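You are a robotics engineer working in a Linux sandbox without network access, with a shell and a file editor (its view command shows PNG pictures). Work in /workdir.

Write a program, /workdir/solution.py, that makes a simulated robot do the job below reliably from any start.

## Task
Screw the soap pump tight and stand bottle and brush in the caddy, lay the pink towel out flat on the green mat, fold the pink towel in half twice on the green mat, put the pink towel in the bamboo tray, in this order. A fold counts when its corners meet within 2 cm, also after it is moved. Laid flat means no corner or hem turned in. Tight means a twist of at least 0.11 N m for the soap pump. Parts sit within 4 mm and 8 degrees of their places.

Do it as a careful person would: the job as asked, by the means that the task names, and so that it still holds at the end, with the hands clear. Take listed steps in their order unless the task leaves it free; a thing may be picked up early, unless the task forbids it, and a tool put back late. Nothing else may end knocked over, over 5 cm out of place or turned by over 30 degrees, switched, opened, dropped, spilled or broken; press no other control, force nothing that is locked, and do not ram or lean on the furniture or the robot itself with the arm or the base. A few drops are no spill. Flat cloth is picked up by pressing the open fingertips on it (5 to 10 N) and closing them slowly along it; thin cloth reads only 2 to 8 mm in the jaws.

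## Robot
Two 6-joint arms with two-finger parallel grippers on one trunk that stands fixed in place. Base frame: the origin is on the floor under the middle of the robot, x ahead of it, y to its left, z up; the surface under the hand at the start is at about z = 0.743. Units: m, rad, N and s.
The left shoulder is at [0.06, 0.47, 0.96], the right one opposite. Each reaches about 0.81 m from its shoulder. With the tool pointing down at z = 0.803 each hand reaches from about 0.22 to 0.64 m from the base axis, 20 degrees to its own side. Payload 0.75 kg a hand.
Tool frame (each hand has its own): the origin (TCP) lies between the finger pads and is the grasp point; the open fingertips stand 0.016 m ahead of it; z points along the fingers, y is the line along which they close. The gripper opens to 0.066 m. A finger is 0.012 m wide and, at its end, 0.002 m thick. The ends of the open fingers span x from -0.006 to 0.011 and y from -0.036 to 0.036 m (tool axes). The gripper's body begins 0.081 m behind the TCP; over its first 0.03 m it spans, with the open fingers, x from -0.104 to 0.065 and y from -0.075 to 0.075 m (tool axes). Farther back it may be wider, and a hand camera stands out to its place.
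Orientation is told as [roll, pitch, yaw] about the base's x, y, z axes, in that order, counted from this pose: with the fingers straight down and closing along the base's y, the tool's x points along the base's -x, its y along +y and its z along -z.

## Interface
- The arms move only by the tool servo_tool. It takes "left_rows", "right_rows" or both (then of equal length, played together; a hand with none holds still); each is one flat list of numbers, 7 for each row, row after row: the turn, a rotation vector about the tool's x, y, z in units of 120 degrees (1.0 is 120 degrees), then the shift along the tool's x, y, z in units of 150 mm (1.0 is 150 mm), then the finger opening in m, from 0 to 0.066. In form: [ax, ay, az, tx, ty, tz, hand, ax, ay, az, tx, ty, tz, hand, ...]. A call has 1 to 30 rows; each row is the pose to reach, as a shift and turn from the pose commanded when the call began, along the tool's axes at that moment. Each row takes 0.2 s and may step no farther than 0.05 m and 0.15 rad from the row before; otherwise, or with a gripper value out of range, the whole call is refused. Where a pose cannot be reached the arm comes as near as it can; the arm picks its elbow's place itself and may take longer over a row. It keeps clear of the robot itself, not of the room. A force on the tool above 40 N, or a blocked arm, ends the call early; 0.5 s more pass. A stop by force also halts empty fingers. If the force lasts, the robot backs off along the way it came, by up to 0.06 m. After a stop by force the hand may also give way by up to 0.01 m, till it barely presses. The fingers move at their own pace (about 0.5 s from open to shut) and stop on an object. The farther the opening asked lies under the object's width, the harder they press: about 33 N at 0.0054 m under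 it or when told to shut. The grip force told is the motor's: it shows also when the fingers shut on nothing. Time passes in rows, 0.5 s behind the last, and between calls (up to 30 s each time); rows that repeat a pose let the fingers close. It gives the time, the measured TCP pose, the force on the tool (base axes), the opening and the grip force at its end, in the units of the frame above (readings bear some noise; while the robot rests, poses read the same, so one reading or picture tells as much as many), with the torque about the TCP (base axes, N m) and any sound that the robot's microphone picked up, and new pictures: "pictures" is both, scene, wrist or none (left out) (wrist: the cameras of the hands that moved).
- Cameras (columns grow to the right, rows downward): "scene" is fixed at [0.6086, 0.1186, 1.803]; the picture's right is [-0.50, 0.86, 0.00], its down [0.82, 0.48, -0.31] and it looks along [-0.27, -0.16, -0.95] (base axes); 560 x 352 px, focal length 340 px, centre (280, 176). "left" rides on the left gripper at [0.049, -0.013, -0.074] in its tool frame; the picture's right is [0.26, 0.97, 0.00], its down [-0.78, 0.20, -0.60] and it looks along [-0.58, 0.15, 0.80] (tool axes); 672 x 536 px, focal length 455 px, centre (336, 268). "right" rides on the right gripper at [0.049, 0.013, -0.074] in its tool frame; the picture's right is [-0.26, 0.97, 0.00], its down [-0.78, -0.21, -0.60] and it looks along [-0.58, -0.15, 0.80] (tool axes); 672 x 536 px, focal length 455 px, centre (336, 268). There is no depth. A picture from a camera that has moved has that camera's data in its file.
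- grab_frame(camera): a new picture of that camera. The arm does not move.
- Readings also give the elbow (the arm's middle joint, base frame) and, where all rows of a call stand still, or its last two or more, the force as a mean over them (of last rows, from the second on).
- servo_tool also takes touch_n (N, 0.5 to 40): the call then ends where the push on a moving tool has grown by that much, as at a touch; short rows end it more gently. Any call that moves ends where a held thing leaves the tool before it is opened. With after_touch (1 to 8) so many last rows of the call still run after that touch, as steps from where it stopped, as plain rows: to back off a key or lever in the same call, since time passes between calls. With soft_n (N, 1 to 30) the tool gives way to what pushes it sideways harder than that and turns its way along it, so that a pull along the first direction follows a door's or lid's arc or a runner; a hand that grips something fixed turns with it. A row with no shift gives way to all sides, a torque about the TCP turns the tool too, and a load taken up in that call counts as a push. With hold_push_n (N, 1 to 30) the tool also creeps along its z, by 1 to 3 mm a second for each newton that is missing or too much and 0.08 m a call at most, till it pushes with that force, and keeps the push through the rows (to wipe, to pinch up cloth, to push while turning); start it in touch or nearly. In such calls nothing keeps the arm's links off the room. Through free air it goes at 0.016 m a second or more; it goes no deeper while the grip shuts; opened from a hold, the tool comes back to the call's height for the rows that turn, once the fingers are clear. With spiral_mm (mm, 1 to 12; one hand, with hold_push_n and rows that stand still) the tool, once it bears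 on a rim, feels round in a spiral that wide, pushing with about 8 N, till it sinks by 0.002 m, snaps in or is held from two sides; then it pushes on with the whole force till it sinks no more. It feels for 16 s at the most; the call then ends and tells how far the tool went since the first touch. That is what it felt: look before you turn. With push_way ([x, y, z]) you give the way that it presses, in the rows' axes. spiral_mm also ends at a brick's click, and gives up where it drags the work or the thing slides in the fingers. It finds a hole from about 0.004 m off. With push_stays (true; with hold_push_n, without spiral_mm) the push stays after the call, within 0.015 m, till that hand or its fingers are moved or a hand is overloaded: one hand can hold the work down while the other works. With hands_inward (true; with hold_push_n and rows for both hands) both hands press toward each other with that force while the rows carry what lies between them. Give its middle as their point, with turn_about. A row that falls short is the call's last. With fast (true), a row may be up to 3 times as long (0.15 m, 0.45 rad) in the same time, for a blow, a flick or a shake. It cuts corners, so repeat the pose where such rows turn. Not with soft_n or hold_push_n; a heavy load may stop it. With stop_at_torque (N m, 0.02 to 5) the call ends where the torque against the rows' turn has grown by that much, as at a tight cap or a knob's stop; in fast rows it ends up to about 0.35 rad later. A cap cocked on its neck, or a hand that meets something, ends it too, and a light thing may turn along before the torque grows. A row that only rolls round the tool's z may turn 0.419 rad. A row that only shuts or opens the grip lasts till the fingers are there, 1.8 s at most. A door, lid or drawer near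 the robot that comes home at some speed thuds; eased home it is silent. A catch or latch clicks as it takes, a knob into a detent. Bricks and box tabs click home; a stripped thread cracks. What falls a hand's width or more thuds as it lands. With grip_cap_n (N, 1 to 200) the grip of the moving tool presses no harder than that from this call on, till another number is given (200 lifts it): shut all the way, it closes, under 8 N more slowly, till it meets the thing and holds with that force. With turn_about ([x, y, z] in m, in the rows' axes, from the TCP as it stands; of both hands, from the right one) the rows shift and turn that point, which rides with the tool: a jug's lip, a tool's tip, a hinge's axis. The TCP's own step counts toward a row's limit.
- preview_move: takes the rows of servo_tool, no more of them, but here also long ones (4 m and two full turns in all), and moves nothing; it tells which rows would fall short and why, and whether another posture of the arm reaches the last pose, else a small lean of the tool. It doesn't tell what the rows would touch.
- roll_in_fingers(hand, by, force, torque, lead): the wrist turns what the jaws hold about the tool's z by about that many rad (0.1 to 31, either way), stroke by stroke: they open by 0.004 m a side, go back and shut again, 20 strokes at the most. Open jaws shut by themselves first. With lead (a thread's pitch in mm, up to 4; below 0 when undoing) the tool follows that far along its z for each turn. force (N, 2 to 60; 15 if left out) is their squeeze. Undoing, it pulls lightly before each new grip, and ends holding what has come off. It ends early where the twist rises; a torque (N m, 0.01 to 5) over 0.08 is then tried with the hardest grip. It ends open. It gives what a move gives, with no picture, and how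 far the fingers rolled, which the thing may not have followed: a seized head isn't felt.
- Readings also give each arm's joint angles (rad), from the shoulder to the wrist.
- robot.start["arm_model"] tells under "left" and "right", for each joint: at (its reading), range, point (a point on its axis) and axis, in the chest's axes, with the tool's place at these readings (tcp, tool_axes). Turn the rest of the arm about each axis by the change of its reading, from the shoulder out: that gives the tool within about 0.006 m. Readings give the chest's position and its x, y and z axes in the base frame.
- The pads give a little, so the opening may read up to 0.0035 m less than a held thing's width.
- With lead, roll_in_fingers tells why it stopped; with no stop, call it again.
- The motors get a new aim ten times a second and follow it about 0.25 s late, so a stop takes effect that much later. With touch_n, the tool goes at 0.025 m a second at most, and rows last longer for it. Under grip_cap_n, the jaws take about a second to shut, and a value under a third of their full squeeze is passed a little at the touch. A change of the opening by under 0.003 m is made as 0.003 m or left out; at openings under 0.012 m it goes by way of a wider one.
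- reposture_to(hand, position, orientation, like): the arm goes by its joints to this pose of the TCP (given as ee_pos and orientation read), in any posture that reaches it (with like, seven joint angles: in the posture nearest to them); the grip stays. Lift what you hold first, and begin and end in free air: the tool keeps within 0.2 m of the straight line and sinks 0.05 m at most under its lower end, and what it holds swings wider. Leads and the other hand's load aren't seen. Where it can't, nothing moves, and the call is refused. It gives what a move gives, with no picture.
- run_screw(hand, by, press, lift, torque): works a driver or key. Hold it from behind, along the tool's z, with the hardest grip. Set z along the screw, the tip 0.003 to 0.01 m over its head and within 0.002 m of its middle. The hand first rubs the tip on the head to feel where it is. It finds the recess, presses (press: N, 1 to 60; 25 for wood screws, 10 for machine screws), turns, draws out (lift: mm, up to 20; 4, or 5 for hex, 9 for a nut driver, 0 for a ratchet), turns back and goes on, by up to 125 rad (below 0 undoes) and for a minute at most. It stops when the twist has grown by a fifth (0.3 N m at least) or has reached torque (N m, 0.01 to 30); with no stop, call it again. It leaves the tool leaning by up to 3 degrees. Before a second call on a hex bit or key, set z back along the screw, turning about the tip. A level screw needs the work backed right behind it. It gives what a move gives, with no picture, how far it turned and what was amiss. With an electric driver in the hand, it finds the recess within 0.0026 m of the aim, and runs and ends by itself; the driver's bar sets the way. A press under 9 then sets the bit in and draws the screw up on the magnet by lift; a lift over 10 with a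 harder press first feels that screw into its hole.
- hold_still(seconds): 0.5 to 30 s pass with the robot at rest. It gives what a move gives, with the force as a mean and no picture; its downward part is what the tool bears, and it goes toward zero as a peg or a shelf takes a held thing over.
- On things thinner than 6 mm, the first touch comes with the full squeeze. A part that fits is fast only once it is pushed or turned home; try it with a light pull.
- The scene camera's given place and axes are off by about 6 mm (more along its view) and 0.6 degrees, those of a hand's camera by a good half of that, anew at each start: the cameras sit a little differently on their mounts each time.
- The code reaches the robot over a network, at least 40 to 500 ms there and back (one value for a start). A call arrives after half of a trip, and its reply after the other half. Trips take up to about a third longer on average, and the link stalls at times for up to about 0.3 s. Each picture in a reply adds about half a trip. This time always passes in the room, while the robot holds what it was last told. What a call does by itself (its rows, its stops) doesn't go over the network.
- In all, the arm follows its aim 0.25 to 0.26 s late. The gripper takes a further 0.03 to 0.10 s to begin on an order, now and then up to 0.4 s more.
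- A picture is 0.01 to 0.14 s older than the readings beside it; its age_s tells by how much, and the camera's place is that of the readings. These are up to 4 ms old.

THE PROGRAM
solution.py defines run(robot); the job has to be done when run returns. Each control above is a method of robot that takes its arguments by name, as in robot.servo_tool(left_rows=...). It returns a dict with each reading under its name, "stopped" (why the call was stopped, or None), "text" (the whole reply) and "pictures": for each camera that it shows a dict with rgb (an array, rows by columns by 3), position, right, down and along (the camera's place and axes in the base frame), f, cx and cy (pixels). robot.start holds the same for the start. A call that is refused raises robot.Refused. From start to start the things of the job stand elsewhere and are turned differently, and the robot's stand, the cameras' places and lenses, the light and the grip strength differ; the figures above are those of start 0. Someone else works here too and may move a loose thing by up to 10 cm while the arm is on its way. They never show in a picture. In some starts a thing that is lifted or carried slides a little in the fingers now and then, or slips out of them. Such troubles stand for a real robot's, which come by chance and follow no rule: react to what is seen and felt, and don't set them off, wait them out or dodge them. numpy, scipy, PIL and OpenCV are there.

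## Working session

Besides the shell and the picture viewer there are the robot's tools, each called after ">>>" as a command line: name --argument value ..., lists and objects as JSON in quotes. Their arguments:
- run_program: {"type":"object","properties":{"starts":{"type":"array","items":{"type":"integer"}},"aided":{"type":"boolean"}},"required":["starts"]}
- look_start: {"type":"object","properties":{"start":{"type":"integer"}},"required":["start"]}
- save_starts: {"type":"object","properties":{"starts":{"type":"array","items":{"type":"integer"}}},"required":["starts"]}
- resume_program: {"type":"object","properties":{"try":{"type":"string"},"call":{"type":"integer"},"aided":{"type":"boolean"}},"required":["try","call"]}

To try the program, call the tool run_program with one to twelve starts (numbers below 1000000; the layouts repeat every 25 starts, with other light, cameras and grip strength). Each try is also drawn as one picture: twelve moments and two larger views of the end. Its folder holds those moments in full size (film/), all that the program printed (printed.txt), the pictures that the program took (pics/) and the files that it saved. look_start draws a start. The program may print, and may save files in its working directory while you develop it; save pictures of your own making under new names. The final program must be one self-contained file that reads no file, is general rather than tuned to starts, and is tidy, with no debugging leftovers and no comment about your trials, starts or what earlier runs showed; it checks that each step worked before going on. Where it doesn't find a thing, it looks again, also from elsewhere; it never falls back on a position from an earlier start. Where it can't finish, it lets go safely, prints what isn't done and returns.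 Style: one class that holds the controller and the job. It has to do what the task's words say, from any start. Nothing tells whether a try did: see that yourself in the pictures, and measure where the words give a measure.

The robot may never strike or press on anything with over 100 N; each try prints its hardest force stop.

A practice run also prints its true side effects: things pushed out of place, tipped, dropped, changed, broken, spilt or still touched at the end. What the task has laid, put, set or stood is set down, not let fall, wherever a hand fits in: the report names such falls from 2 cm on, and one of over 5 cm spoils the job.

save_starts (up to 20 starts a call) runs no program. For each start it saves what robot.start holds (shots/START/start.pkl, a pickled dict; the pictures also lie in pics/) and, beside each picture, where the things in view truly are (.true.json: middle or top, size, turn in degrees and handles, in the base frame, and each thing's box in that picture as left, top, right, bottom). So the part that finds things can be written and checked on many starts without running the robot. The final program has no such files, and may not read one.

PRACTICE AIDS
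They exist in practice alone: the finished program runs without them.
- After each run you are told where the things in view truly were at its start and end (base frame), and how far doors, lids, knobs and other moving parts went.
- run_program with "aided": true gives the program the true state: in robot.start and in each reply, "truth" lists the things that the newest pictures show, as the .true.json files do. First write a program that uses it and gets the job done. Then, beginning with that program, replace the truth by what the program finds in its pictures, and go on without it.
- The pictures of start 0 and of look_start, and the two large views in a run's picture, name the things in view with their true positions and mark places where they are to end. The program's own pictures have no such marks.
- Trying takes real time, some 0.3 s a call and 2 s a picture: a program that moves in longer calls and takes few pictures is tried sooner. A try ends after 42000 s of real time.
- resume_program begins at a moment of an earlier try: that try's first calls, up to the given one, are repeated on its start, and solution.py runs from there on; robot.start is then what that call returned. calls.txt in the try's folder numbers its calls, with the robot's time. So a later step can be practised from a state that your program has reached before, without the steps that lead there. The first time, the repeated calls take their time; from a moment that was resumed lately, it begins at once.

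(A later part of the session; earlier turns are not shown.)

```bash
cd /workdir/dev; cat src/p_towel.py
```

```text
    # ------------------------------------------------------------ holding cloth

    def fingertip(self, hand):
        position, axes = self.goal(hand)
        return position + axes @ FINGERTIP

    def spin(self, hand):
        """How far the hand is rolled against the plane of its arm."""
        arm = self.arm[hand]
        return -arm.goal[5] * arm.links.sense[5] - arm.goal[3] * arm.links.sense[3] * np.cos(arm.goal[4])

    def unleaned(self, hand):
        """The tool's axes as they are turned now, but with the fingers straight down."""
        axes = self.goal(hand)[1]
        return turn(turn_between(axes[:, 2], -UP)) @ axes

    def reaching(self, hand, tip, axes):
        """These tool axes, swung outward just enough for the fingertips to reach a point."""
        hinge = level(self.outward(hand, tip) - np.pi / 2)
        for lean in np.radians(np.arange(0, 120, 3)):
            leaned = turn(lean * hinge) @ axes
            if self.within_reach(hand, tip - leaned @ FINGERTIP, leaned):
                return leaned
        raise RuntimeError(f"the {hand} hand cannot reach {np.round(tip, 3)}")

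    def pinch_axes(self, hand, tip, closing, freedom=0.0, roll=0.0, margin=0.016):
        """A tool that closes about along a heading; roll lowers the finger that lies toward that heading."""
        out = self.outward(hand, tip)
        options = sorted(((lean, off, flip) for lean in np.radians(np.arange(-20, 53, 4)) for flip in (0, np.pi)
                          for off in np.linspace(-freedom, freedom, 7 if freedom else 1)),
                         key=lambda option: abs(option[0]) + 0.7 * abs(option[1]) + 0.1 * option[2])
        for margin, roll in ((margin, roll), (margin / 2, roll), (0.003, roll), (0.003, roll / 2), (0.0, 0.0)):
            for lean, off, flip in options:
                yaw = out + wrap(closing + off - np.pi / 2 - out, np.pi)
                axes = turn(roll * level(closing + off + np.pi / 2)) @ tool_axes(yaw + flip, lean, yaw)
                if abs(wrap(yaw + flip - out)) < 2.2 and all(
                        self.has_room(tip + 0.012 * UP + shift * level(closing) - axes @ FINGERTIP, axes, 0.0, None, margin, hand)
                        for shift in (-0.012, 0.012)):
                    return axes
        raise RuntimeError(f"the {hand} hand cannot reach {np.round(tip, 3)}")

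    def trace(self, tips, axes=None, step=0.03, **options):
        """Leads the fingertips of one or both hands through lists of points, in step with each other."""
        legs = {hand: [] for hand in tips}
        for hand, points in tips.items():
            joints = self.arm[hand].goal
            for point, frame in zip(points, axes[hand] if axes else [self.unleaned(hand)] * len(points)):
                frame = self.reaching(hand, point, frame)
                leg = np.array([joints] + self.line(hand, point - frame @ FINGERTIP, frame, step / 3, joints))
                legs[hand].append(leg)
                joints = leg[-1]
        counts = [round(max(max(1, (len(leg) - 1) * max(1 / 3, np.abs(np.diff(leg, axis=0)).max() / 0.28)) for leg in both))
                  for both in zip(*legs.values())]
        return self.follow({hand: [row for leg, count in zip(legs[hand], counts) for row in resampled(leg, count)]
                            for hand in tips}, **options)

    def carry_cloth(self, tips, axes=None, step=0.04):
        stopped = self.trace(tips, axes, step)
        if not all(self.holds_cloth(hand) for hand in tips):
            raise RuntimeError("the towel slipped from the fingers")
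        if stopped:
            raise RuntimeError("the towel could not be moved")

    def come_over(self, grips):
        """Brings open hands through free air to above their grips."""
        paths = {}
        for hand, grip in grips.items():
            top = at_height(grip.middles[0], SAFE_Z)
            frame = self.reaching(hand, top, grip.axes)
            paths[hand] = self.arc(hand, self.posture(hand, top - frame @ FINGERTIP, frame))
        self.follow(paths, dict.fromkeys(grips, OPEN))
        for hand in grips:
            if not self.arm[hand].sure:
                self.resync(hand)

    def rise(self, *hands):
        self.trace({hand: [at_height(self.fingertip(hand), max(SAFE_Z, self.fingertip(hand)[2]))] for hand in hands},
                   {hand: [self.goal(hand)[1]] for hand in hands}, 0.045)

    def turn_down(self, tips):
        """Brings hands that may hold the towel to points, the fingers down, by the shortest way of the joints."""
        ends = {}
        for hand, tip in tips.items():
            axes = self.reaching(hand, tip, self.unleaned(hand))
            ends[hand] = self.posture(hand, tip - axes @ FINGERTIP, axes)
        count = max(len(self.arc(hand, end)) for hand, end in ends.items())
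        return self.follow({hand: resampled(np.array([self.arm[hand].goal, end]), count) for hand, end in ends.items()})

    def slide_fingers(self, middles, opening, **options):
        """Moves the fingers steadily to an opening while their middle goes through points, one for each row."""
        paths, openings = {}, {}
        for hand, points in middles.items():
            arm, axes = self.arm[hand], self.reaching(hand, points[-1], self.goal(hand)[1])
            paths[hand] = [self.line(hand, point - axes @ FINGERTIP, axes)[-1] for point in [*points, points[-1], points[-1]]]
            openings[hand] = np.r_[np.linspace(arm.opening, opening, len(points) + 1)[1:], opening, opening]
        return self.follow(paths, openings, free=False, **options)

    def press(self, tips, axes, firm):
        """Lowers the fingertips toward points until they press on something.

        Returns how much higher they have to aim to keep a share of that pressure."""
        give = {hand: PRESS * np.clip((norm((tip - self.arm[hand].links.shoulder)[:2]) / 0.52) ** 2, 0.65, 1.2)
                for hand, tip in tips.items()}
        rise = {hand: -give[hand] for hand in tips}
        for _ in range(4):
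            stopped = self.trace({hand: [tip + rise[hand] * UP] for hand, tip in tips.items()},
                                 {hand: [frame] for hand, frame in axes.items()}, 0.008, free=False)
            if stopped:
                return {hand: self.fingertip(hand)[2] - tip[2] - firm * give[hand] for hand, tip in tips.items()}
            errors = {hand: self.pose(hand)[0][2] - self.goal(hand)[0][2] - give[hand] for hand in tips}
            self.say("press", mm(list(errors.values())), "rise", mm(list(rise.values())), [mm(self.pose(hand)[0] - self.goal(hand)[0]).tolist() for hand in tips])
            rise = {hand: rise[hand] + errors[hand] for hand in tips}
            if all(errors[hand] > -0.35 * give[hand] for hand in tips):
                break
        return {hand: rise[hand] + (1 - firm) * give[hand] for hand in tips}

    def shut(self, hands, rows):
        """Closes the fingers steadily while the arms stand still."""
        tracks = {hand: np.c_[np.tile(self.arm[hand].command, (rows + 3, 1)),
                              np.r_[np.linspace(self.arm[hand].opening, 0, rows + 1), 0, 0]] for hand in hands}
        for hand in hands:
            self.arm[hand].opening = 0.0
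        self.play(tracks, grip_cap_n=200)

    def pinch(self, grips):
        """Presses the open fingertips on the cloth, closes them along it, and lifts them a little."""
        axes = {hand: grip.axes for hand, grip in grips.items()}
        span = max(grip.span for grip in grips.values())
        self.trace({hand: grip.middles[0] + np.outer([0.04, 0.015], UP) for hand, grip in grips.items()},
                   {hand: [axes[hand]] * 2 for hand in grips}, openings=dict.fromkeys(grips, span))
        rise = self.press({hand: grip.middles[0] for hand, grip in grips.items()}, axes, max(grip.firm for grip in grips.values()))
        sweeps = any(len(grip.middles) > 2 for grip in grips.values())
        stopped = self.slide_fingers({hand: grip.middles[1:] + rise[hand] * UP for hand, grip in grips.items()},
                                     0.0 if sweeps else span, grip_cap_n=200)
        if stopped or not sweeps:
            self.shut(grips, 3 if sweeps else 9)
        self.say("drift", [mm(placed(self.pose(h), FINGERTIP) - g.middles[-1]).tolist() for h, g in grips.items()]); self.mark("shut")
        self.trace({hand: [self.fingertip(hand) + grip.lift] for hand, grip in grips.items()},
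                   {hand: [axes[hand]] for hand in grips}, 0.015, free=False)
        for hand in grips:
            if not self.arm[hand].sure:
                self.resync(hand)
        self.say("width", [float(mm(self.width(hand))) for hand in grips]); self.mark("lifted")
        return all(self.holds_cloth(hand) for hand in grips)

    def top_grip(self, hand, point, closing, freedom, layers):
        """A grip in which both fingers gather the cloth between them."""
        axes = self.pinch_axes(hand, at_height(point, MAT_Z), closing, freedom)
        point = at_height(point, MAT_Z + layers * LAYER + 0.005 * abs(axes[2, 0]))
        return SimpleNamespace(middles=np.array([point, point]), axes=axes, span=0.054, lift=0.03 * UP, firm=1.0)

    def edge_grip(self, hand, edge, outward, span=0.058, roll=0.06, layer=1, freedom=0.0):
        """A grip in which one finger rests on a layer of the cloth while the other sweeps its edge up against it."""
        edge, height = at_height(edge, MAT_Z), layer * LAYER - 0.0005
        axes = self.pinch_axes(hand, edge - 0.035 * outward, heading(outward), freedom, roll)
        across = axes[:, 1] * np.sign(axes[:, 1] @ outward)
        inner = at_height(edge + 0.009 * unit(at_height(across, 0)) - span * across, MAT_Z + 0.005 * abs(axes[2, 0]))
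        middles = [inner + opening / 2 * across + max(height, -opening * across[2]) * UP for opening in np.linspace(span, 0, 11)]
        return SimpleNamespace(middles=np.array(middles), axes=axes, span=span, lift=0.03 * (UP - outward), firm=1.0)

    def holds_cloth(self, hand):
        return 0.0001 < self.width(hand) < 0.03

    def lay_down(self, ends, way, drop, axes=None):
        """Lifts the held cloth, which hangs down by a drop, and lays it down behind the hands as they go one way to their ends."""
        axes = axes or {hand: self.unleaned(hand) for hand in ends}
        starts = {hand: at_height(end - (drop + 0.055) * way, MAT_Z + drop + 0.02) for hand, end in ends.items()}
        self.carry_cloth({hand: [at_height(self.fingertip(hand), start[2] + 0.03), start + 0.035 * UP, start]
                          for hand, start in starts.items()}, {hand: [self.unleaned(hand), axes[hand], axes[hand]] for hand in ends})
        self.tw()
        self.carry_cloth({hand: [starts[hand] + 0.07 * way - 0.04 * UP, end - 0.03 * way + 0.02 * UP, end]
                          for hand, end in ends.items()}, {hand: [axes[hand]] * 3 for hand in ends}, 0.025)
        self.tw()

    def release_cloth(self, ways, opening, stroke=0.0):
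        """Opens the hands so that the finger on one side moves away and the other follows by a stroke, and lifts them."""
        across = {hand: at_height(self.goal(hand)[1][:, 1], 0) for hand in ways}
        shifts = np.linspace(0, opening / 2 + stroke, 6)[1:, None]
        self.slide_fingers({hand: self.fingertip(hand) + shifts * np.sign(across[hand] @ way) * across[hand]
                            for hand, way in ways.items()}, opening)
        self.rise(*ways)

    def viewpoint(self, hand, target, distance, slant, bearing=None):
        """The tool's pose from which its camera looks at a target, as steeply as the arm allows."""
        camera = self.arm[hand].camera
        bearing = self.outward(hand, target) if bearing is None else bearing
        for slant in np.arange(slant, 1.7, 0.05):
            ahead, axes = tool_axes(bearing, slant)[:, 2], tool_axes(bearing, slant - 0.62)
            axes = turn(turn_between(axes @ camera.axes[:, 2], ahead)) @ axes
            position = target - distance * ahead - axes @ camera.position
            if self.within_reach(hand, position, axes):
                return position, axes
        raise RuntimeError(f"the {hand} hand cannot look at {np.round(target, 3)}")

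    def watch(self, hand, target, distance, slant=0.4, bearing=None):
        self.travel(hand, *self.viewpoint(hand, target, distance, slant, bearing), OPEN)
        return self.look(hand)

    def inspect(self, spots):
        """For each hand, a picture of its spot from straight above."""
        self.follow({hand: self.arc(hand, self.posture(hand, *self.viewpoint(hand, at_height(spot, MAT_Z), 0.3, 0.0, 0.0)))
                     for hand, spot in spots.items()}, dict.fromkeys(spots, OPEN))
        return {hand: self.look(hand) for hand in spots}

    def on_mat(self, x, y, z=0.0):
        return at_height(self.mat, MAT_Z) + about_z(self.mat[2]) @ [x, y, z]

    def survey(self, layers=1):
        """The towel as the scene camera shows it with the arms out of the way."""
        self.park(*HANDS)
        sheet = sheet_of(cloth_map([self.look("scene")], MAT_Z + LAYER * (layers + 1) / 4)[0])
        self.say("sheet", mm(sheet.middle), mm(sheet.size), "area %.3f" % (sheet.area / TOWEL.prod()), np.round([corner_angle(sheet, c) for c in sheet.corners], 2), [has_open_edge(sheet, s) for s in (-1, 1)], lies_flat(sheet)); self.tw()
        return sheet

    # ------------------------------------------------------------ spreading the towel

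    def grab_heap(self, sheet):
        """Takes a heap by the tip that sticks out most, a folded towel by its open corner. Returns the hand that holds it."""
        middle, folded = sheet.points.mean(0), sheet.area > 0.85 * sheet.size.prod()
        hand = "left" if middle[1] > 0.05 else "right"
        for attempt in range(4):
            cloth = cloth_map([self.watch(hand, middle, 0.42)], MAT_Z + 0.008)[0]
            if attempt == 0 and folded:
                tip, inward = cloth_tip(cloth, level(np.radians(-45 if middle[1] < self.mat[1] - 0.28 else -135)))
                place = tip + 0.042 * inward, heading(inward) + np.pi / 2, 0.6, min(TOWEL.prod() / sheet.area, 4)
            elif attempt == 0:
                points = GRID[cloth]
                far = points[np.argmax(norm(points - points.mean(0)))]
                tip, inward = cloth_tip(cloth, unit(far - points.mean(0)), far)
                place = tip + 0.028 * inward, heading(inward) + np.pi / 2, 0.6, 1
            else:
                depth = cv2.distanceTransform(cloth.astype(np.uint8), cv2.DIST_L2, 5) * CELL
                points = GRID[depth > min(0.01 + 0.015 * attempt + 0.035 * folded, 0.8 * depth.max())]
                point = points[np.argmin(norm(points - [0.4, 0.2 * SIDE[hand], 0]))]
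                place = point, self.outward(hand, point) + np.pi / 2, 0.4, min(TOWEL.prod() / sheet.area, 4)
            self.say("heap", attempt, mm(place[0]))
            try:
                grip = self.top_grip(hand, *place)
            except RuntimeError:
< truncated lines 241-293 >
...RuntimeError("the towel's corners were not found")

    def lay_out(self, side, span, height, drop, axes=None):
        """Lays the towel on the mat by the corners of a long edge, which ends on the near (-1) or far (1) side."""
        ahead = np.clip(0.4 - self.mat[0], -0.02, 0.02) + side * (drop - TOWEL[0] / 2)
        self.lay_down({hand: self.on_mat(ahead, SIDE[hand] * span / 2 - 0.019, height) for hand in HANDS},
                      side * level(self.mat[2]), drop, axes)
        self.release_cloth({hand: np.array([side, 0.5 * SIDE[hand], 0]) for hand in HANDS}, 0.04, 0.02)
        self.laid_by = side

    def shake_out(self, sheet):
        """Finds opposite corners, lays the towel down by them, and changes one for a corner of a long edge."""
        span, middle = self.take_diagonal(sheet), self.mat[1] - 0.03
        self.lay_down({hand: np.array([0.51, middle + SIDE[hand] * span / 2, MAT_Z + 0.02]) for hand in HANDS}, level(0), 0.25)
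        hand, tip = top_flap(self.look("scene"), middle)
        self.release_cloth({hand: level(SIDE[hand] * np.pi / 2)}, 0.05)
        for _ in range(3):
            view = self.watch(hand, at_height(tip, MAT_Z), 0.33)
            tip, inward = cloth_tip(cloth_map([view], MAT_Z + 0.005)[0], level(SIDE[hand] * np.radians(160)), tip)
            self.say("flap", hand, mm(tip), inward)
            if self.pinch({hand: self.edge_grip(hand, tip + 0.006 * inward, -inward, 0.054, freedom=0.6)}):
                return self.lay_out(-1, 0.39, 0.016, 0.278)
        raise RuntimeError("the towel's corner could not be picked up")

    def lift_edge(self, sheet, side):
        """Takes the near (-1) or far (1) long edge by its two corners. Returns the way along it."""
        along = unit(sheet.corners[side, 1] - sheet.corners[side, -1])
        outward = side * np.cross(along, UP)
        grips = {hand: self.edge_grip(hand, sheet.corners[side, SIDE[hand]] - SIDE[hand] * INSET * along, outward)
                 for hand in HANDS}
        self.come_over(grips)
        if not self.pinch(grips):
            self.trace({hand: [grip.middles[-1] + 0.008 * UP] for hand, grip in grips.items()})
            self.release_cloth(dict.fromkeys(HANDS, outward), 0.04, 0.03)
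            raise RuntimeError("the towel's corners could not be picked up")
        self.tw()
        return along

    def lay_again(self, sheet, side):
        """Lifts the towel by the two free corners of a long edge, so that whatever is turned in falls open."""
        along = self.lift_edge(sheet, side)
        span = min(norm(self.fingertip("left") - self.fingertip("right")) + 0.02, TOWEL[1] + 0.008 - 2 * INSET)
        swing = about_z(self.mat[2] + np.pi / 2 - heading(along))
        self.lay_out(side, span, 0.012, 0.255, {hand: swing @ self.unleaned(hand) for hand in HANDS})

    def spread_towel(self):
        """Returns the towel once it lies flat on the mat."""
        side, lifts_left = 1, 0
        for _ in range(10):
            sheet = self.survey()
            if lies_flat(sheet) and np.all(np.abs(sheet.points - self.on_mat(0, 0))[:, :2] < MAT_HALF + 0.004):
                return sheet
            sides = [one for one in (side, -side) if has_open_edge(sheet, one)]
            if sides and lifts_left:
                self.lay_again(sheet, sides[0])
                side, lifts_left = -sides[0], lifts_left - 1
            else:
                self.shake_out(sheet)
                side, lifts_left = 1, 4
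        raise RuntimeError("the towel does not come to lie flat")

    def drop_towel(self):
        """After a step has failed: lowers what the hands still hold onto the mat, and lets go."""
        holding = [hand for hand in HANDS if self.arm[hand].opening == 0]
        for hand in HANDS:
            if hand not in holding:
                self.set_fingers(hand, OPEN)
                self.rise(hand)
                self.park(hand)
        if holding:
            spots = {hand: self.on_mat(0, SIDE[hand] * (0.03 + 0.05 * len(holding))) for hand in holding}
            self.rise(*holding)
            self.turn_down({hand: spot + 0.3 * UP for hand, spot in spots.items()})
            self.trace({hand: [spot + 0.05 * UP] for hand, spot in spots.items()})
            self.release_cloth({hand: SIDE[hand] * level(np.pi / 2) for hand in holding}, OPEN)

    # ------------------------------------------------------------ folding the towel

    def inspect_fold(self, bases, ways, layers):
        """Looks down on the corners of a fold, whose lowest layer is expected at these places.

        Returns for each the corner of all layers together, the top layer's gap to it both ways, and their spread."""
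        corners = {}
        for hand, view in self.inspect(bases).items():
            base = at_height(bases[hand], MAT_Z + 0.75 * layers * LAYER)
            top, outer = stack_corner(view, base - 0.005 * ways[hand].sum(0), ways[hand])
            seen, known = ways[hand] @ (outer - top), ways[hand] @ (base - top)
            gap = np.where(seen > layers * LAYER / 2, seen, np.minimum(known, seen))
            self.say("gap", hand, view.n, [mm(v).tolist() for v in (top, outer, base, seen, known, norm(gap))]); self.mark("check")
            corners[hand] = SimpleNamespace(outer=outer, gap=gap, spread=corner_spread(view, top, outer, ways[hand]))
        return corners

    def fold_long(self, sheet):
        """Carries the far corners over onto the near ones, which are drawn along a little. Returns their places.

        The upper layer ends a little short on the left, since the second fold lays it on the inside."""
        first = self.lift_edge(sheet, 1)
        along = unit(sheet.corners[-1, 1] - sheet.corners[-1, -1])
        across, paths = np.cross(along, UP), {}
        middle = (sheet.corners[-1, 1] + sheet.corners[-1, -1]) / 2 + (0.011 if self.laid_by > 0 else 0.002) * across
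        for hand in HANDS:
            start = self.fingertip(hand)
            end = middle + (SIDE[hand] * (0.2145 - INSET) - 0.0055) * along + (0.0395 + 0.0015 * SIDE[hand]) * across
            paths[hand] = [at_height(start + share * (end - start), MAT_Z + height)
                           for share, height in ((0.3, 0.085), (0.55, 0.095), (0.8, 0.06), (0.95, 0.028), (1, 0.018))]
        swing = about_z(heading(along) - heading(first))
        self.carry_cloth(paths, {hand: [swing @ self.unleaned(hand)] * 5 for hand in HANDS}, 0.02)
        self.release_cloth(dict.fromkeys(HANDS, -across), 0.05)
        corners = self.inspect_fold({hand: middle + SIDE[hand] * TOWEL[1] / 2 * along for hand in HANDS},
                                    {hand: np.array([-across, SIDE[hand] * along]) for hand in HANDS}, 2)
        if any(abs(corner.gap[0]) > 0.015 or norm(corner.gap) > 0.021 for corner in corners.values()):
            raise RuntimeError("the corners of the first fold do not meet")
        return {hand: corner.outer for hand, corner in corners.items()}

    def fold_across(self, corners):
        """Carries the left end of the doubled towel over onto its right end. Returns the place of its four corners."""
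        along = unit(corners["left"] - corners["right"])
        across = np.cross(along, UP)
        grips = {"left": self.edge_grip("left", corners["left"] + 0.055 * across - 0.002 * along, along, roll=0.17, layer=2)}
        self.park("right")
        self.come_over(grips)
        if not self.pinch(grips):
            raise RuntimeError("the towel could not be picked up")
        axes = self.unleaned("left")
        apex = np.array([self.fingertip("left")[0], 0.235, MAT_Z + 0.22])
        self.carry_cloth({"left": [at_height(self.fingertip("left"), MAT_Z + 0.14), apex, apex - 0.06 * along - 0.02 * UP]},
                         {"left": [axes] * 3}, 0.025)
        base = sheet_of(cloth_map([self.look("scene")], MAT_Z + LAYER)[0] & (GRID[..., 1] < 0.06))
        ways, axes = -base.axes.T[[1, 0]], about_z(heading(base.axes[:, 1]) - heading(along)) @ axes
        corner = base.corners[-1, -1] + 0.003 * ways.sum(0)
        self.say("base", mm(corner), mm(base.size)); self.mark("apex")
        end = at_height(corner - np.array([0.0445, 0.057]) @ ways, MAT_Z + 0.028)
        self.carry_cloth({"left": [end - 0.03 * ways[0] + 0.025 * UP, end, end]}, {"left": [axes] * 3}, 0.02)
        self.follow({"left": [self.arm["left"].goal]})
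        self.release_cloth({"left": ways[0]}, self.width("left") + 0.03, 0.027)
        self.park("left")
        corner = self.inspect_fold({"right": corner}, {"right": ways}, 4)["right"]
        apart = max(norm(corner.gap), corner.spread)
        if apart > CORNERS_MEET:
            raise RuntimeError(f"the corners of the folded towel lie {1000 * apart:.0f} mm apart")
        return corner.outer

    # ------------------------------------------------------------ putting the towel away

    def find_tray(self):
        """The middle of the tray's floor, and its axes with x pointing away from the robot."""
        if not (self.notice(self.look("scene"), TRAY)
                or self.notice(self.watch("right", self.on_mat(0, -0.39), 0.45, 0.1, 0.0), TRAY)):
            raise RuntimeError("the bamboo tray was not found")
        origin, frame = self.things[TRAY.name]
        return origin + 0.006 * UP, about_z(wrap(heading(frame[:, 0]), np.pi))

    def take_stack(self, sheet, corner):
        """Sets the fingers on the mat on both sides of the four corners, slides them up to the hems, and gathers them."""
        inward = unit(sheet.axes[:, 0] + sheet.axes[:, 1])
        middles = at_height(corner, MAT_Z) + np.outer([0.02, 0.037], inward)
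        axes = self.pinch_axes("right", middles[1], heading(inward) + np.pi / 2, margin=0.008)
        grip = SimpleNamespace(middles=middles + 0.005 * abs(axes[2, 0]) * UP, axes=axes, span=OPEN,
                               lift=0.025 * (UP + 0.3 * inward), firm=0.4)
        self.say("corner", mm(corner), mm(grip.middles[-1]), axes[:, 2]); self.mark("before")
        self.come_over({"right": grip})
        if not self.pinch({"right": grip}):
            raise RuntimeError("the folded towel could not be picked up")
        beyond_fingers = pink_mask(self.look("right"))[:int(project(self.arm["right"].camera, FINGERTIP)[1])]
        self.say("beyond", beyond_fingers.sum())
        if beyond_fingers.sum() > 20000:
            raise RuntimeError("the lowest layer of the towel stayed on the mat")
        return grip

    def stow(self, corner):
        """Lifts the folded towel by its four corners and lays it in the tray, the open end away from the robot."""
        sheet = self.survey(4)
        if sheet.area > 0.31 * TOWEL.prod():
            raise RuntimeError("the towel's layers do not lie on each other")
        floor, frame = self.find_tray()
        grip = self.take_stack(sheet, corner)
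        here, swing = at_height(grip.middles[-1], MAT_Z), frame @ about_z(np.pi / 2) @ sheet.axes.T
        pull, drop = unit(here - sheet.middle), 0.135 + norm(here - sheet.middle)
        pitched = turn(0.45 * np.cross(pull, UP)) @ grip.axes
        self.carry_cloth({"right": [here - 0.04 * pull + 0.14 * UP, here - 0.06 * pull + (drop + 0.04) * UP]},
                         {"right": [pitched] * 2}, 0.025)
        self.mark("hanging")
        middle = floor + frame @ [-0.01, 0.003, 0]
        end = middle + swing @ (grip.middles[-1] - sheet.middle)
        path = [at_height(end, floor[2] + height) - back * swing @ pull
                for back, height in ((drop, drop + 0.04), (drop - 0.005, drop - 0.005), (0.1, 0.105), (0.03, 0.035))]
        self.carry_cloth({"right": path + [end + 0.006 * UP]}, {"right": [swing @ pitched] * 3 + [swing @ grip.axes] * 2}, 0.025)
        self.mark("over")
        self.slide_fingers({"right": [end + 0.004 * UP] * 5}, 0.058)
        self.rise("right")
        self.check_stowed(middle + swing @ (corner - sheet.middle), floor, frame)

    def check_stowed(self, corner, floor, frame):
        """Makes sure that the corners still meet and that all of the towel lies within the tray's rim."""
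        view, ways = self.inspect({"right": corner})["right"], np.array([frame[:, 0], -frame[:, 1]])
        top, outer = stack_corner(view, corner - 0.005 * ways.sum(0), ways)
        self.say("gap tray", view.n, [mm(v).tolist() for v in (top, outer, corner, ways @ (outer - top), norm(outer - top))]); self.mark("moved")
        self.say("creases", creased_share(view, top, ways))
        apart = max(norm(outer - top), corner_spread(view, top, outer, ways))
        if apart > CORNERS_MEET:
            raise RuntimeError(f"the corners of the towel in the tray lie {1000 * apart:.0f} mm apart")
        if creased_share(view, top, ways) > 0.045:
            raise RuntimeError("a layer of the folded towel has turned over")
        sheet = self.survey(4)
        if self.notice(self.look("scene"), TRAY, track=True):
            floor, frame = self.things[TRAY.name]
        reach = np.percentile(np.abs((sheet.points - floor) @ frame)[:, :2], 99.5, axis=0)
        self.say("reach", mm(reach))
        if np.any(sheet.size > TOWEL[::-1] / 2 + 0.035) or np.any(reach > TRAY_HALF + 0.008):
            raise RuntimeError("the towel does not lie folded within the tray")

    def put_towel_away(self):
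        self.steps_done = 3
        sheet = self.spread_towel()
        self.steps_done = 4
        self.note_flat()  #dev
        corner = self.fold_across(self.fold_long(sheet))
        self.steps_done = 5
        self.stow(corner)
        self.steps_done = 6

    # ------------------------------------------------------------ the whole job

    def persist(self, recover, step, *arguments, attempts=4):
        """Does a step. Where it fails, gets the hands free and begins the step anew."""
        for attempt in range(1, attempts + 1):
            self.retrying = attempt > 1
            try:
                return step(*arguments)
            except Exception as failure:
                self.trouble(failure)  #dev
                print(f"Attempt {attempt} to {STEPS[self.steps_done]} failed: {failure}.")
                try:
                    recover()
                except Exception:
                    self.stand_down()
        raise RuntimeError(f"{attempts} attempts have failed")

    def stand_down(self):
        """Opens both hands, and takes them up and out of the way."""
        self.cargo = None
        for hand in HANDS:
            with suppress(Exception):
                self.set_fingers(hand, OPEN)
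                self.rise(hand)
                self.park(hand)

    def work(self):
        try:
            self.persist(self.stand_down, self.calibrate, attempts=2)
            self.fill_caddy()
            self.persist(self.drop_towel, self.put_towel_away, attempts=10)
            print("The job is done.")
        except Exception as failure:
            self.stand_down()
            print(f"Stopped: {failure}. Not done: {'; '.join(STEPS[self.steps_done:])}.")
```

```bash
cd /workdir/dev; sed -n 218,300p src/p_towel.py
```

```text
    def grab_heap(self, sheet):
        """Takes a heap by the tip that sticks out most, a folded towel by its open corner. Returns the hand that holds it."""
        middle, folded = sheet.points.mean(0), sheet.area > 0.85 * sheet.size.prod()
        hand = "left" if middle[1] > 0.05 else "right"
        for attempt in range(4):
            cloth = cloth_map([self.watch(hand, middle, 0.42)], MAT_Z + 0.008)[0]
            if attempt == 0 and folded:
                tip, inward = cloth_tip(cloth, level(np.radians(-45 if middle[1] < self.mat[1] - 0.28 else -135)))
                place = tip + 0.042 * inward, heading(inward) + np.pi / 2, 0.6, min(TOWEL.prod() / sheet.area, 4)
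            elif attempt == 0:
                points = GRID[cloth]
                far = points[np.argmax(norm(points - points.mean(0)))]
                tip, inward = cloth_tip(cloth, unit(far - points.mean(0)), far)
                place = tip + 0.028 * inward, heading(inward) + np.pi / 2, 0.6, 1
            else:
                depth = cv2.distanceTransform(cloth.astype(np.uint8), cv2.DIST_L2, 5) * CELL
                points = GRID[depth > min(0.01 + 0.015 * attempt + 0.035 * folded, 0.8 * depth.max())]
                point = points[np.argmin(norm(points - [0.4, 0.2 * SIDE[hand], 0]))]
                place = point, self.outward(hand, point) + np.pi / 2, 0.4, min(TOWEL.prod() / sheet.area, 4)
            self.say("heap", attempt, mm(place[0]))
            try:
                grip = self.top_grip(hand, *place)
            except RuntimeError:
                continue
            if self.pinch({hand: grip}):
                return hand
        raise RuntimeError("the towel could not be picked up")

    def take_lowest_corner(self, holder, taker, bite):
        """Lifts the towel clear by one hand, and the other takes its lowest corner from below. Returns how far down that hung."""
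        side = SIDE[holder]
        below = np.array([0.38, 0.1 * side, 0.99])
        self.carry_cloth({holder: [at_height(below, 1.08), at_height(below, 1.45)]}, step=0.045)
        for aside in (0.0, -0.5, 0.4):
            view = self.watch(taker, below, 0.38, 1.5, 1.65 * side)
            if pink_mask(view).sum() < 4000:
                self.carry_cloth({holder: [at_height(below, 1.3)]})
                view = self.look(taker)
            first, plumb = lowest_ray(view), (self.fingertip(holder), UP)
            tip = meeting_point([first, plumb], [1, 0.01])
            axes = tool_axes(self.outward(taker, tip) + aside * side, np.pi / 2)
            self.swing(taker, tip - 0.03 * UP - 0.16 * axes[:, 2], axes)
            tip = meeting_point([first, plumb, lowest_ray(self.look(taker))], [1, 0.01, 3])
            self.move(taker, tip - 0.015 * UP - 0.075 * axes[:, 2], step=0.025)
            view = self.look(taker)
            tip = meeting_point([first, plumb, lowest_ray(view)], [1, 0.01, 3])
            aim = hanging_middle(view, tip, axes[:, 2], bite) + 0.004 * axes[:, 2] - PAD_X * axes[:, 0]
            self.say("tip", mm(tip), mm(aim - tip)); self.tw()
            path = self.line(taker, aim - 0.015 * UP, step=0.025)
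            self.follow({taker: path + path[-1:] + self.line(taker, aim + bite * UP, step=0.014, start=path[-1])})
            self.set_fingers(taker, 0.0, 4, grip_cap_n=200)
            self.say("length", int(1000 * norm(tip - plumb[0])), "width", mm(self.width(taker))); self.tw()
            if self.width(taker) > 0.001:
                return norm(tip - plumb[0])
            self.move(taker, tip - 0.13 * axes[:, 2], opening=OPEN)
        raise RuntimeError("the towel's corner could not be taken")

    def take_diagonal(self, sheet):
        """Passes the towel from hand to hand until they hold opposite corners. Returns the span that makes it taut."""
        holder, span = self.grab_heap(sheet), 0.465
        for enough, bite in ((0.49, 0.024), (0.455, 0.024), (0.45, 0.024), (1.0, 0.06), (1.0, 0.024), (0.45, 0.024), (0.43, 0.024)):
            taker, side = HANDS[holder == "left"], SIDE[holder]
            length = self.take_lowest_corner(holder, taker, bite)
            if length > 0.37:
                self.carry_cloth({holder: [self.fingertip(holder) + [0, 0.04 * side, -0.09]]})
            else:
                self.carry_cloth({holder: [self.fingertip(taker) + length * np.array([0, 0.65 * side, 0.5])]})
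                self.set_fingers(holder, OPEN)
            stopped = self.turn_down({hand: np.array([0.36, 0.15 * SIDE[hand], 1.1]) for hand in HANDS})
            if stopped or not self.holds_cloth(taker):
                raise RuntimeError("the towel slipped from the fingers")
            if length > enough and self.holds_cloth(holder):
                return span
            self.set_fingers(holder, OPEN)
            holder, span = taker, 0.487
        raise RuntimeError("the towel's corners were not found")

    def lay_out(self, side, span, height, drop, axes=None):
        """Lays the towel on the mat by the corners of a long edge, which ends on the near (-1) or far (1) side."""
        ahead = np.clip(0.4 - self.mat[0], -0.02, 0.02) + side * (drop - TOWEL[0] / 2)
        self.lay_down({hand: self.on_mat(ahead, SIDE[hand] * span / 2 - 0.019, height) for hand in HANDS},
                      side * level(self.mat[2]), drop, axes)
        self.release_cloth({hand: np.array([side, 0.5 * SIDE[hand], 0]) for hand in HANDS}, 0.04, 0.02)
```

```bash
cd /workdir/dev; cat src/j_motion.py
```

```text
class Job:
    """The controller of both arms, and the steps of the job."""

    def __init__(self, robot):
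        self.robot = robot
        self.reading = robot.start
        self.arm = {hand: self.describe_arm(hand) for hand in HANDS}
        self.white = {}
        self.scene_error = np.zeros(6)
        self.mat = None
        self.things = {}
        self.held = None
        self.cargo = None
        self.retrying = False
        self.laid_by = -1
        self.steps_done = 0

    def describe_arm(self, hand):
        start, side = self.robot.start, SIDE[hand]
        links = arm_links(start["arm_model"][hand], np.array(start["chest position"]))
        joints = np.delete(start[hand + "_joint angles"], 2)
        right, along = unit(np.array([0.2558 * side, 0.9667, 0])), unit(np.array([-0.577, 0.1526 * side, 0.8024]))
        picture = start["pictures"][hand]
        camera = SimpleNamespace(position=np.array([0.0485, -0.013 * side, -0.074]),
                                 axes=np.c_[right, np.cross(along, right), along], f=picture["f"],
                                 centre=np.array([picture["cx"], picture["cy"]]) - 0.5)
        return SimpleNamespace(links=links, camera=camera, offset=np.zeros(6), goal=joints, command=joints,
                               way=np.zeros(6), bias=np.zeros((2, 6)), sure=False, refused=[],
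                               opening=start[hand + "_grip_width"])

    # ------------------------------------------------------------ where the arms are

    def read_joints(self, hand):
        """Joint angles as the motors tell them, refined by the more finely resolved pose reading."""
        rough = np.delete(self.reading[hand + "_joint angles"], 2)
        axes = Rotation.from_euler("xyz", self.reading[hand + "_orientation"]).as_matrix() @ DOWNWARD
        fine = inverse(self.arm[hand].links, np.array(self.reading[hand + "_ee_pos"]), axes, rough, -0.1)
        return fine if fine is not None and np.abs(fine - rough).max() < 0.006 else rough

    def joints(self, hand):
        return self.read_joints(hand) + self.arm[hand].offset

    def pose(self, hand):
        return forward(self.arm[hand].links, self.joints(hand))

    def goal(self, hand):
        return forward(self.arm[hand].links, self.arm[hand].goal)

    def width(self, hand):
        return self.reading[hand + "_grip_width"]

    def solve(self, hand, position, axes, near=None, margin=0.11):
        arm = self.arm[hand]
        return inverse(arm.links, position, axes, arm.goal if near is None else near, margin)

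    def posture(self, hand, position, axes):
        """The joint angles for a pose with the wrist bent the usual way."""
        joints = self.solve(hand, position, axes, PARK_POSTURE)
        if joints is None:
            raise RuntimeError(f"the {hand} hand cannot reach {np.round(position, 3)}")
        return joints

    def outward(self, hand, point):
        return heading(point - self.arm[hand].links.shoulder)

    def within_reach(self, hand, position, axes):
        links = self.arm[hand].links
        slack = links.upper + links.fore - norm(position - links.hand * axes[:, 2] - links.shoulder)
        return slack > 0.015 and self.solve(hand, position, axes) is not None

    # ------------------------------------------------------------ moving

    def line(self, hand, position, axes=None, step=0.035, start=None):
        """Joint angles along a straight line to a pose."""
        joints = self.arm[hand].goal if start is None else start
        origin, first = forward(self.arm[hand].links, joints)
        swing = np.zeros(3) if axes is None else turn_of(axes @ first.T)
        count = 1 + int(max(norm(position - origin) / step, norm(swing) / (3.5 * step)))
        path = []
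        for share in np.arange(1, count + 1) / count:
            joints = self.solve(hand, origin + share * (position - origin), turn(share * swing) @ first, joints, 0.06)
            if joints is None:
                raise RuntimeError(f"the {hand} hand cannot reach {np.round(position, 3)}")
            path.append(joints)
        return path

    def arc(self, hand, joints, step=0.04, start=None):
        """Joint angles along a straight line in joint space."""
        first = self.arm[hand].goal if start is None else start
        poses = [forward(self.arm[hand].links, first + share * (joints - first)) for share in np.linspace(0, 1, 9)]
        pace = max(max(norm(b[0] - a[0]) / step, norm(turn_of(b[1] @ a[1].T)) / (3.4 * step))
                   for a, b in zip(poses, poses[1:]))
        count = 1 + int(max(8 * pace, np.abs(joints - first).max() / 0.25))
        return list(first + np.arange(1, count + 1)[:, None] / count * (joints - first))

    def commands(self, hand, path):
        """The joint commands that make the sagging, sticking joints follow a path."""
        arm = self.arm[hand]
        previous, way, result = self.joints(hand), arm.way, []
        for joints in path:
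            way = np.clip(way + (joints - previous) / 0.004, -1, 1)
            sag, band = sag_and_friction(arm.links, joints)
            bias = arm.bias[0] * (1 - way) / 2 + arm.bias[1] * (1 + way) / 2
            result.append(np.clip(joints - arm.offset - sag + way * band - bias,
                                  arm.links.limits[:, 0] + 0.01, arm.links.limits[:, 1] - 0.01))
            previous = joints
        arm.way = way
        return result

    def follow(self, paths, openings=None, free=True, **options):
        """Plays joint paths of one or both hands together. Returns why the robot stopped, if it did."""
        count = max(len(path) for path in paths.values())
        tracks = {}
        for hand, path in paths.items():
            arm = self.arm[hand]
            path = list(path) + [path[-1]] * (count - len(path))
            wanted = np.broadcast_to((openings or {}).get(hand, arm.opening), count)
            tracks[hand] = np.c_[[arm.command] + self.commands(hand, path), np.r_[wanted[0], wanted]]
            arm.goal, arm.opening = path[-1], float(wanted[-1])
        stopped = self.play(tracks, **options)
        for hand in paths:
            arm = self.arm[hand]
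            if stopped == "out of reach":
                arm.refused.append(self.goal(hand))
            if stopped:
                arm.goal = self.joints(hand)
            elif free:
                error = np.clip(self.joints(hand) - arm.goal, -0.03, 0.03) * (np.abs(arm.way) == 1)
                arm.bias = np.clip(arm.bias + error * np.where([arm.way < 0, arm.way > 0], 1.0, 0.4), -0.05, 0.05)
        return stopped

    def play(self, tracks, turn_limit=0.145, **options):
        """Sends tracks of joint commands and openings, split into steps and calls that the robot accepts."""
        pieces = np.max([[steps_between(self.arm[hand].links, first[:6], last[:6], turn_limit)
                          for first, last in zip(track, track[1:])] for hand, track in tracks.items()], 0)
        times = np.concatenate([k + np.arange(1, n + 1) / n for k, n in enumerate(pieces)])
        for first in range(0, len(times), 30):
            sent, rows = {}, {}
            for hand, track in tracks.items():
                arm = self.arm[hand]
                sent[hand] = np.array([np.interp(times[first:first + 30], np.arange(len(track)), column)
                                       for column in track.T]).T
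                origin, frame = forward(arm.links, arm.command)
                rows[hand + "_rows"] = []
                for row in sent[hand]:
                    position, axes = forward(arm.links, row[:6])
                    rows[hand + "_rows"] += np.r_[turn_of(frame.T @ axes) / np.radians(120),
                                                  (position - origin) @ frame / 0.15, np.clip(row[6], 0, OPEN)].tolist()
            self.reading = self.robot.servo_tool(**rows, **options)
            stopped = self.reading["stopped"] or ("out of reach" if "out of reach" in self.reading["text"] else None)
            for hand in tracks:
                self.track_command(hand, sent[hand][:, :6], stopped)
            if stopped and "force" in stopped:
                print(f"A hand met something and was stopped after {self.reading['time_s']:.0f} s.")
            if stopped:
                return stopped
        return None

    def track_command(self, hand, sent, stopped):
        """Works out what the arm is now commanded to, also where a call ended early."""
        arm = self.arm[hand]
        if not stopped:
            arm.command = sent[-1]
            return
        joints = self.read_joints(hand)
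        neutral = joints - sag_and_friction(arm.links, joints)[0]
        track = np.vstack([arm.command, sent])
        dense = np.vstack([np.linspace(a, b, 20) for a, b in zip(track, track[1:])])
        arm.command = dense[np.argmin(norm((dense - neutral) * [1, 1, 1, 0.3, 0.3, 0.3]))]
        arm.way, arm.bias, arm.sure = np.zeros(6), arm.bias - arm.bias.mean(0), False

    def resync(self, hand):
        """In free air, makes the arm's command exactly what the controller takes it to be."""
        arm = self.arm[hand]
        position, axes = forward(arm.links, arm.command)
        try:
            self.reading = self.robot.reposture_to(
                hand=hand, position=position.tolist(), like=np.insert(arm.command, 2, 0).tolist(),
                orientation=Rotation.from_matrix(axes @ DOWNWARD).as_euler("xyz").tolist())
        except self.robot.Refused:
            return
        arm.bias, arm.sure = arm.bias - arm.bias.mean(0), True

    def move(self, hand, position, axes=None, opening=None, step=0.035, **options):
        return self.follow({hand: self.line(hand, position, axes, step)},
                           None if opening is None else {hand: opening}, **options)

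    def swing(self, hand, position, axes, opening=None):
        """Goes to a pose through free air by the shortest way of the joints."""
        joints = self.posture(hand, position, axes)
        for _ in range(2):
            stopped = self.follow({hand: self.arc(hand, joints)}, None if opening is None else {hand: opening})
            if self.arm[hand].sure:
                break
            self.resync(hand)
        return stopped

    def travel(self, hand, position, axes, opening=None):
        """Goes to a pose over the top of whatever stands on the table."""
        here, frame = self.goal(hand)
        if norm((position - here)[:2]) < 0.03 and norm(turn_of(axes @ frame.T)) < 0.3 and self.arm[hand].sure:
            return self.move(hand, position, axes, opening)
        if here[2] < SAFE_Z - 0.01:
            self.move(hand, self.pulled_in(hand, at_height(here, SAFE_Z), frame), step=0.045)
        self.swing(hand, self.pulled_in(hand, at_height(position, max(position[2], SAFE_Z)), axes), axes, opening)
        if position[2] < SAFE_Z:
            self.move(hand, position)

    def pulled_in(self, hand, position, axes):
        """A position, brought nearer to the shoulder if it is out of reach."""
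        for pull in np.arange(0, 0.15, 0.005):
            nearer = position - pull * level(self.outward(hand, position))
            if self.within_reach(hand, nearer, axes):
                return nearer
        return position

    def settle(self, hand, sideways=0.001, upright=0.003, tries=6):
        """Nudges the command until the tool really stands at its goal."""
        for _ in range(tries):
            error = self.pose(hand)[0] - self.goal(hand)[0]
            if norm(error[:2]) < sideways and abs(error[2]) < upright:
                return
            self.follow({hand: [self.arm[hand].goal]})

    def set_fingers(self, hand, opening, rows=3, **options):
        """Moves the fingers and leaves the arm's command as it is."""
        arm = self.arm[hand]
        arm.opening = opening
        self.play({hand: np.tile(np.r_[arm.command, opening], (rows + 1, 1))}, **options)
        return self.width(hand)

    def roll(self, hand, angle, pace=0.38, **options):
        """Turns only the last joint, clockwise as the hand sees it. Returns the angle turned, and any stop."""
        arm = self.arm[hand]
        sense, before = arm.links.sense[5], self.read_joints(hand)[5]
        track = np.tile(np.r_[arm.command, arm.opening], (2 + int(abs(angle) / pace), 1))
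        track[:, 5] += np.linspace(0, angle * sense, len(track))
        stopped = self.play({hand: track}, 0.41, **options)
        arm.goal = np.r_[arm.goal[:5], self.joints(hand)[5]]
        return (self.read_joints(hand)[5] - before) * sense, stopped

    def roll_room(self, hand):
        """How far the last joint can still be turned back (negative) and on."""
        arm = self.arm[hand]
        return np.sort((arm.links.limits[5] + [0.12, -0.12] - arm.command[5]) * arm.links.sense[5])

    def park(self, *hands):
        for _ in range(2):
            if not self.follow({hand: self.arc(hand, PARK_POSTURE) for hand in hands}):
                return
            for hand in hands:
                self.resync(hand)

    # ------------------------------------------------------------ cameras

    def hand_view(self, hand, joints):
        camera = self.arm[hand].camera
        position, axes = forward(self.arm[hand].links, joints)
        return SimpleNamespace(position=position + axes @ camera.position, axes=axes @ camera.axes,
                               f=camera.f, centre=camera.centre, name=hand)

    def look(self, name):
        """A new picture with its camera's corrected place."""
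        reply = self.robot.grab_frame(camera=name)
        self.reading = {**self.reading, **reply}
        picture = reply["pictures"][name]
        if name == "scene":
            view = SimpleNamespace(position=np.array(picture["position"]), f=picture["f"], name=name,
                                   axes=np.c_[picture["right"], picture["down"], picture["along"]],
                                   centre=np.array([picture["cx"], picture["cy"]]) - 0.5)
            view = shifted(view, self.scene_error)
        else:
            view = self.hand_view(name, self.joints(name))
            view.joints, view.opening, view.mount = self.read_joints(name), self.width(name), self.arm[name].camera
        view.rgb, view.white = picture["rgb"], self.white.get(name)
        return view

    def calibrate(self):
        """Finds the mat, the cameras' true places and the joints' zero errors from the mat's edges."""
        for hand in HANDS:
            self.resync(hand)
        self.follow({hand: self.line(hand, at_height(self.goal(hand)[0], 1.05)) for hand in HANDS},
                    dict.fromkeys(HANDS, OPEN))
        views = {hand: [] for hand in HANDS}
        for posture in SURVEY_POSTURES:
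            self.follow({hand: self.arc(hand, posture) + [posture] for hand in HANDS})
            for hand in HANDS:
                views[hand].append(self.look(hand))
        self.park(*HANDS)
        views["scene"] = [self.look("scene")]
        for name, own in views.items():
            white = table_colour(own)
            for view in own:
                view.border, view.table = mat_border(view.rgb, white, 3 if name == "scene" else 5)
            table = np.vstack([view.table for view in own])
            if len(table) < 30:
                raise RuntimeError(f"the {name} camera does not see the green mat")
            self.white[name] = np.median(table, 0)
        for hand in HANDS:
            mean = np.mean([view.rgb[..., 1] for view in views[hand]], 0, dtype=np.float32)
            self.arm[hand].camera = fit_mount(self.arm[hand].camera, cv2.GaussianBlur(mean, (0, 0), 1))
        self.fit_arms(views, views["scene"][0])

    def fit_arms(self, views, scene):
        flat = on_plane(scene, scene.border, MAT_Z)[:, :2]
        middle, size, angle = cv2.minAreaRect(flat.astype(np.float32))
        first = np.r_[middle, wrap(np.radians(angle) + (size[0] > size[1]) * np.pi / 2, np.pi)]
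        cameras = {hand: self.arm[hand].camera for hand in HANDS}
        spread = np.r_[[0.05] * 3, [0.008] * 3, [0.01] * 3,
                       ([0.02, 0.008, 0.008, 0.03, 0.03, 0.04] + [0.0003] * 3 + [0.002] * 3) * 2]

        def misfit(x):
            mat = first + x[:3]
            parts = [x / spread * 3, border_misfit(shifted(scene, x[3:9]), scene.border, mat)]
            for hand, own in zip(HANDS, x[9:].reshape(2, 12)):
                self.arm[hand].camera = shifted(cameras[hand], own[6:])
                parts += [border_misfit(self.hand_view(hand, view.joints + own[:6]), view.border[::2], mat)
                          for view in views[hand]]
            return np.concatenate(parts)

        def robust(x, scale):
            values = misfit(x)
            seen = values[len(x):]
            return np.r_[values[:len(x)], np.sign(seen) * scale * np.sqrt(np.log1p((seen / scale) ** 2))]

        x = np.zeros(len(spread))
        for scale in (20, 5, 1.5):
            x = least_squares(robust, x, args=(scale,), x_scale=spread, max_nfev=12).x
        if np.median(np.abs(misfit(x))) > 1.5:
            raise RuntimeError("the cameras do not agree on where the mat is")
        self.mat, self.scene_error = first + x[:3], x[3:9]
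        for hand, own in zip(HANDS, x[9:].reshape(2, 12)):
            self.arm[hand].offset = own[:6]
            self.arm[hand].goal = self.arm[hand].goal + own[:6]
```

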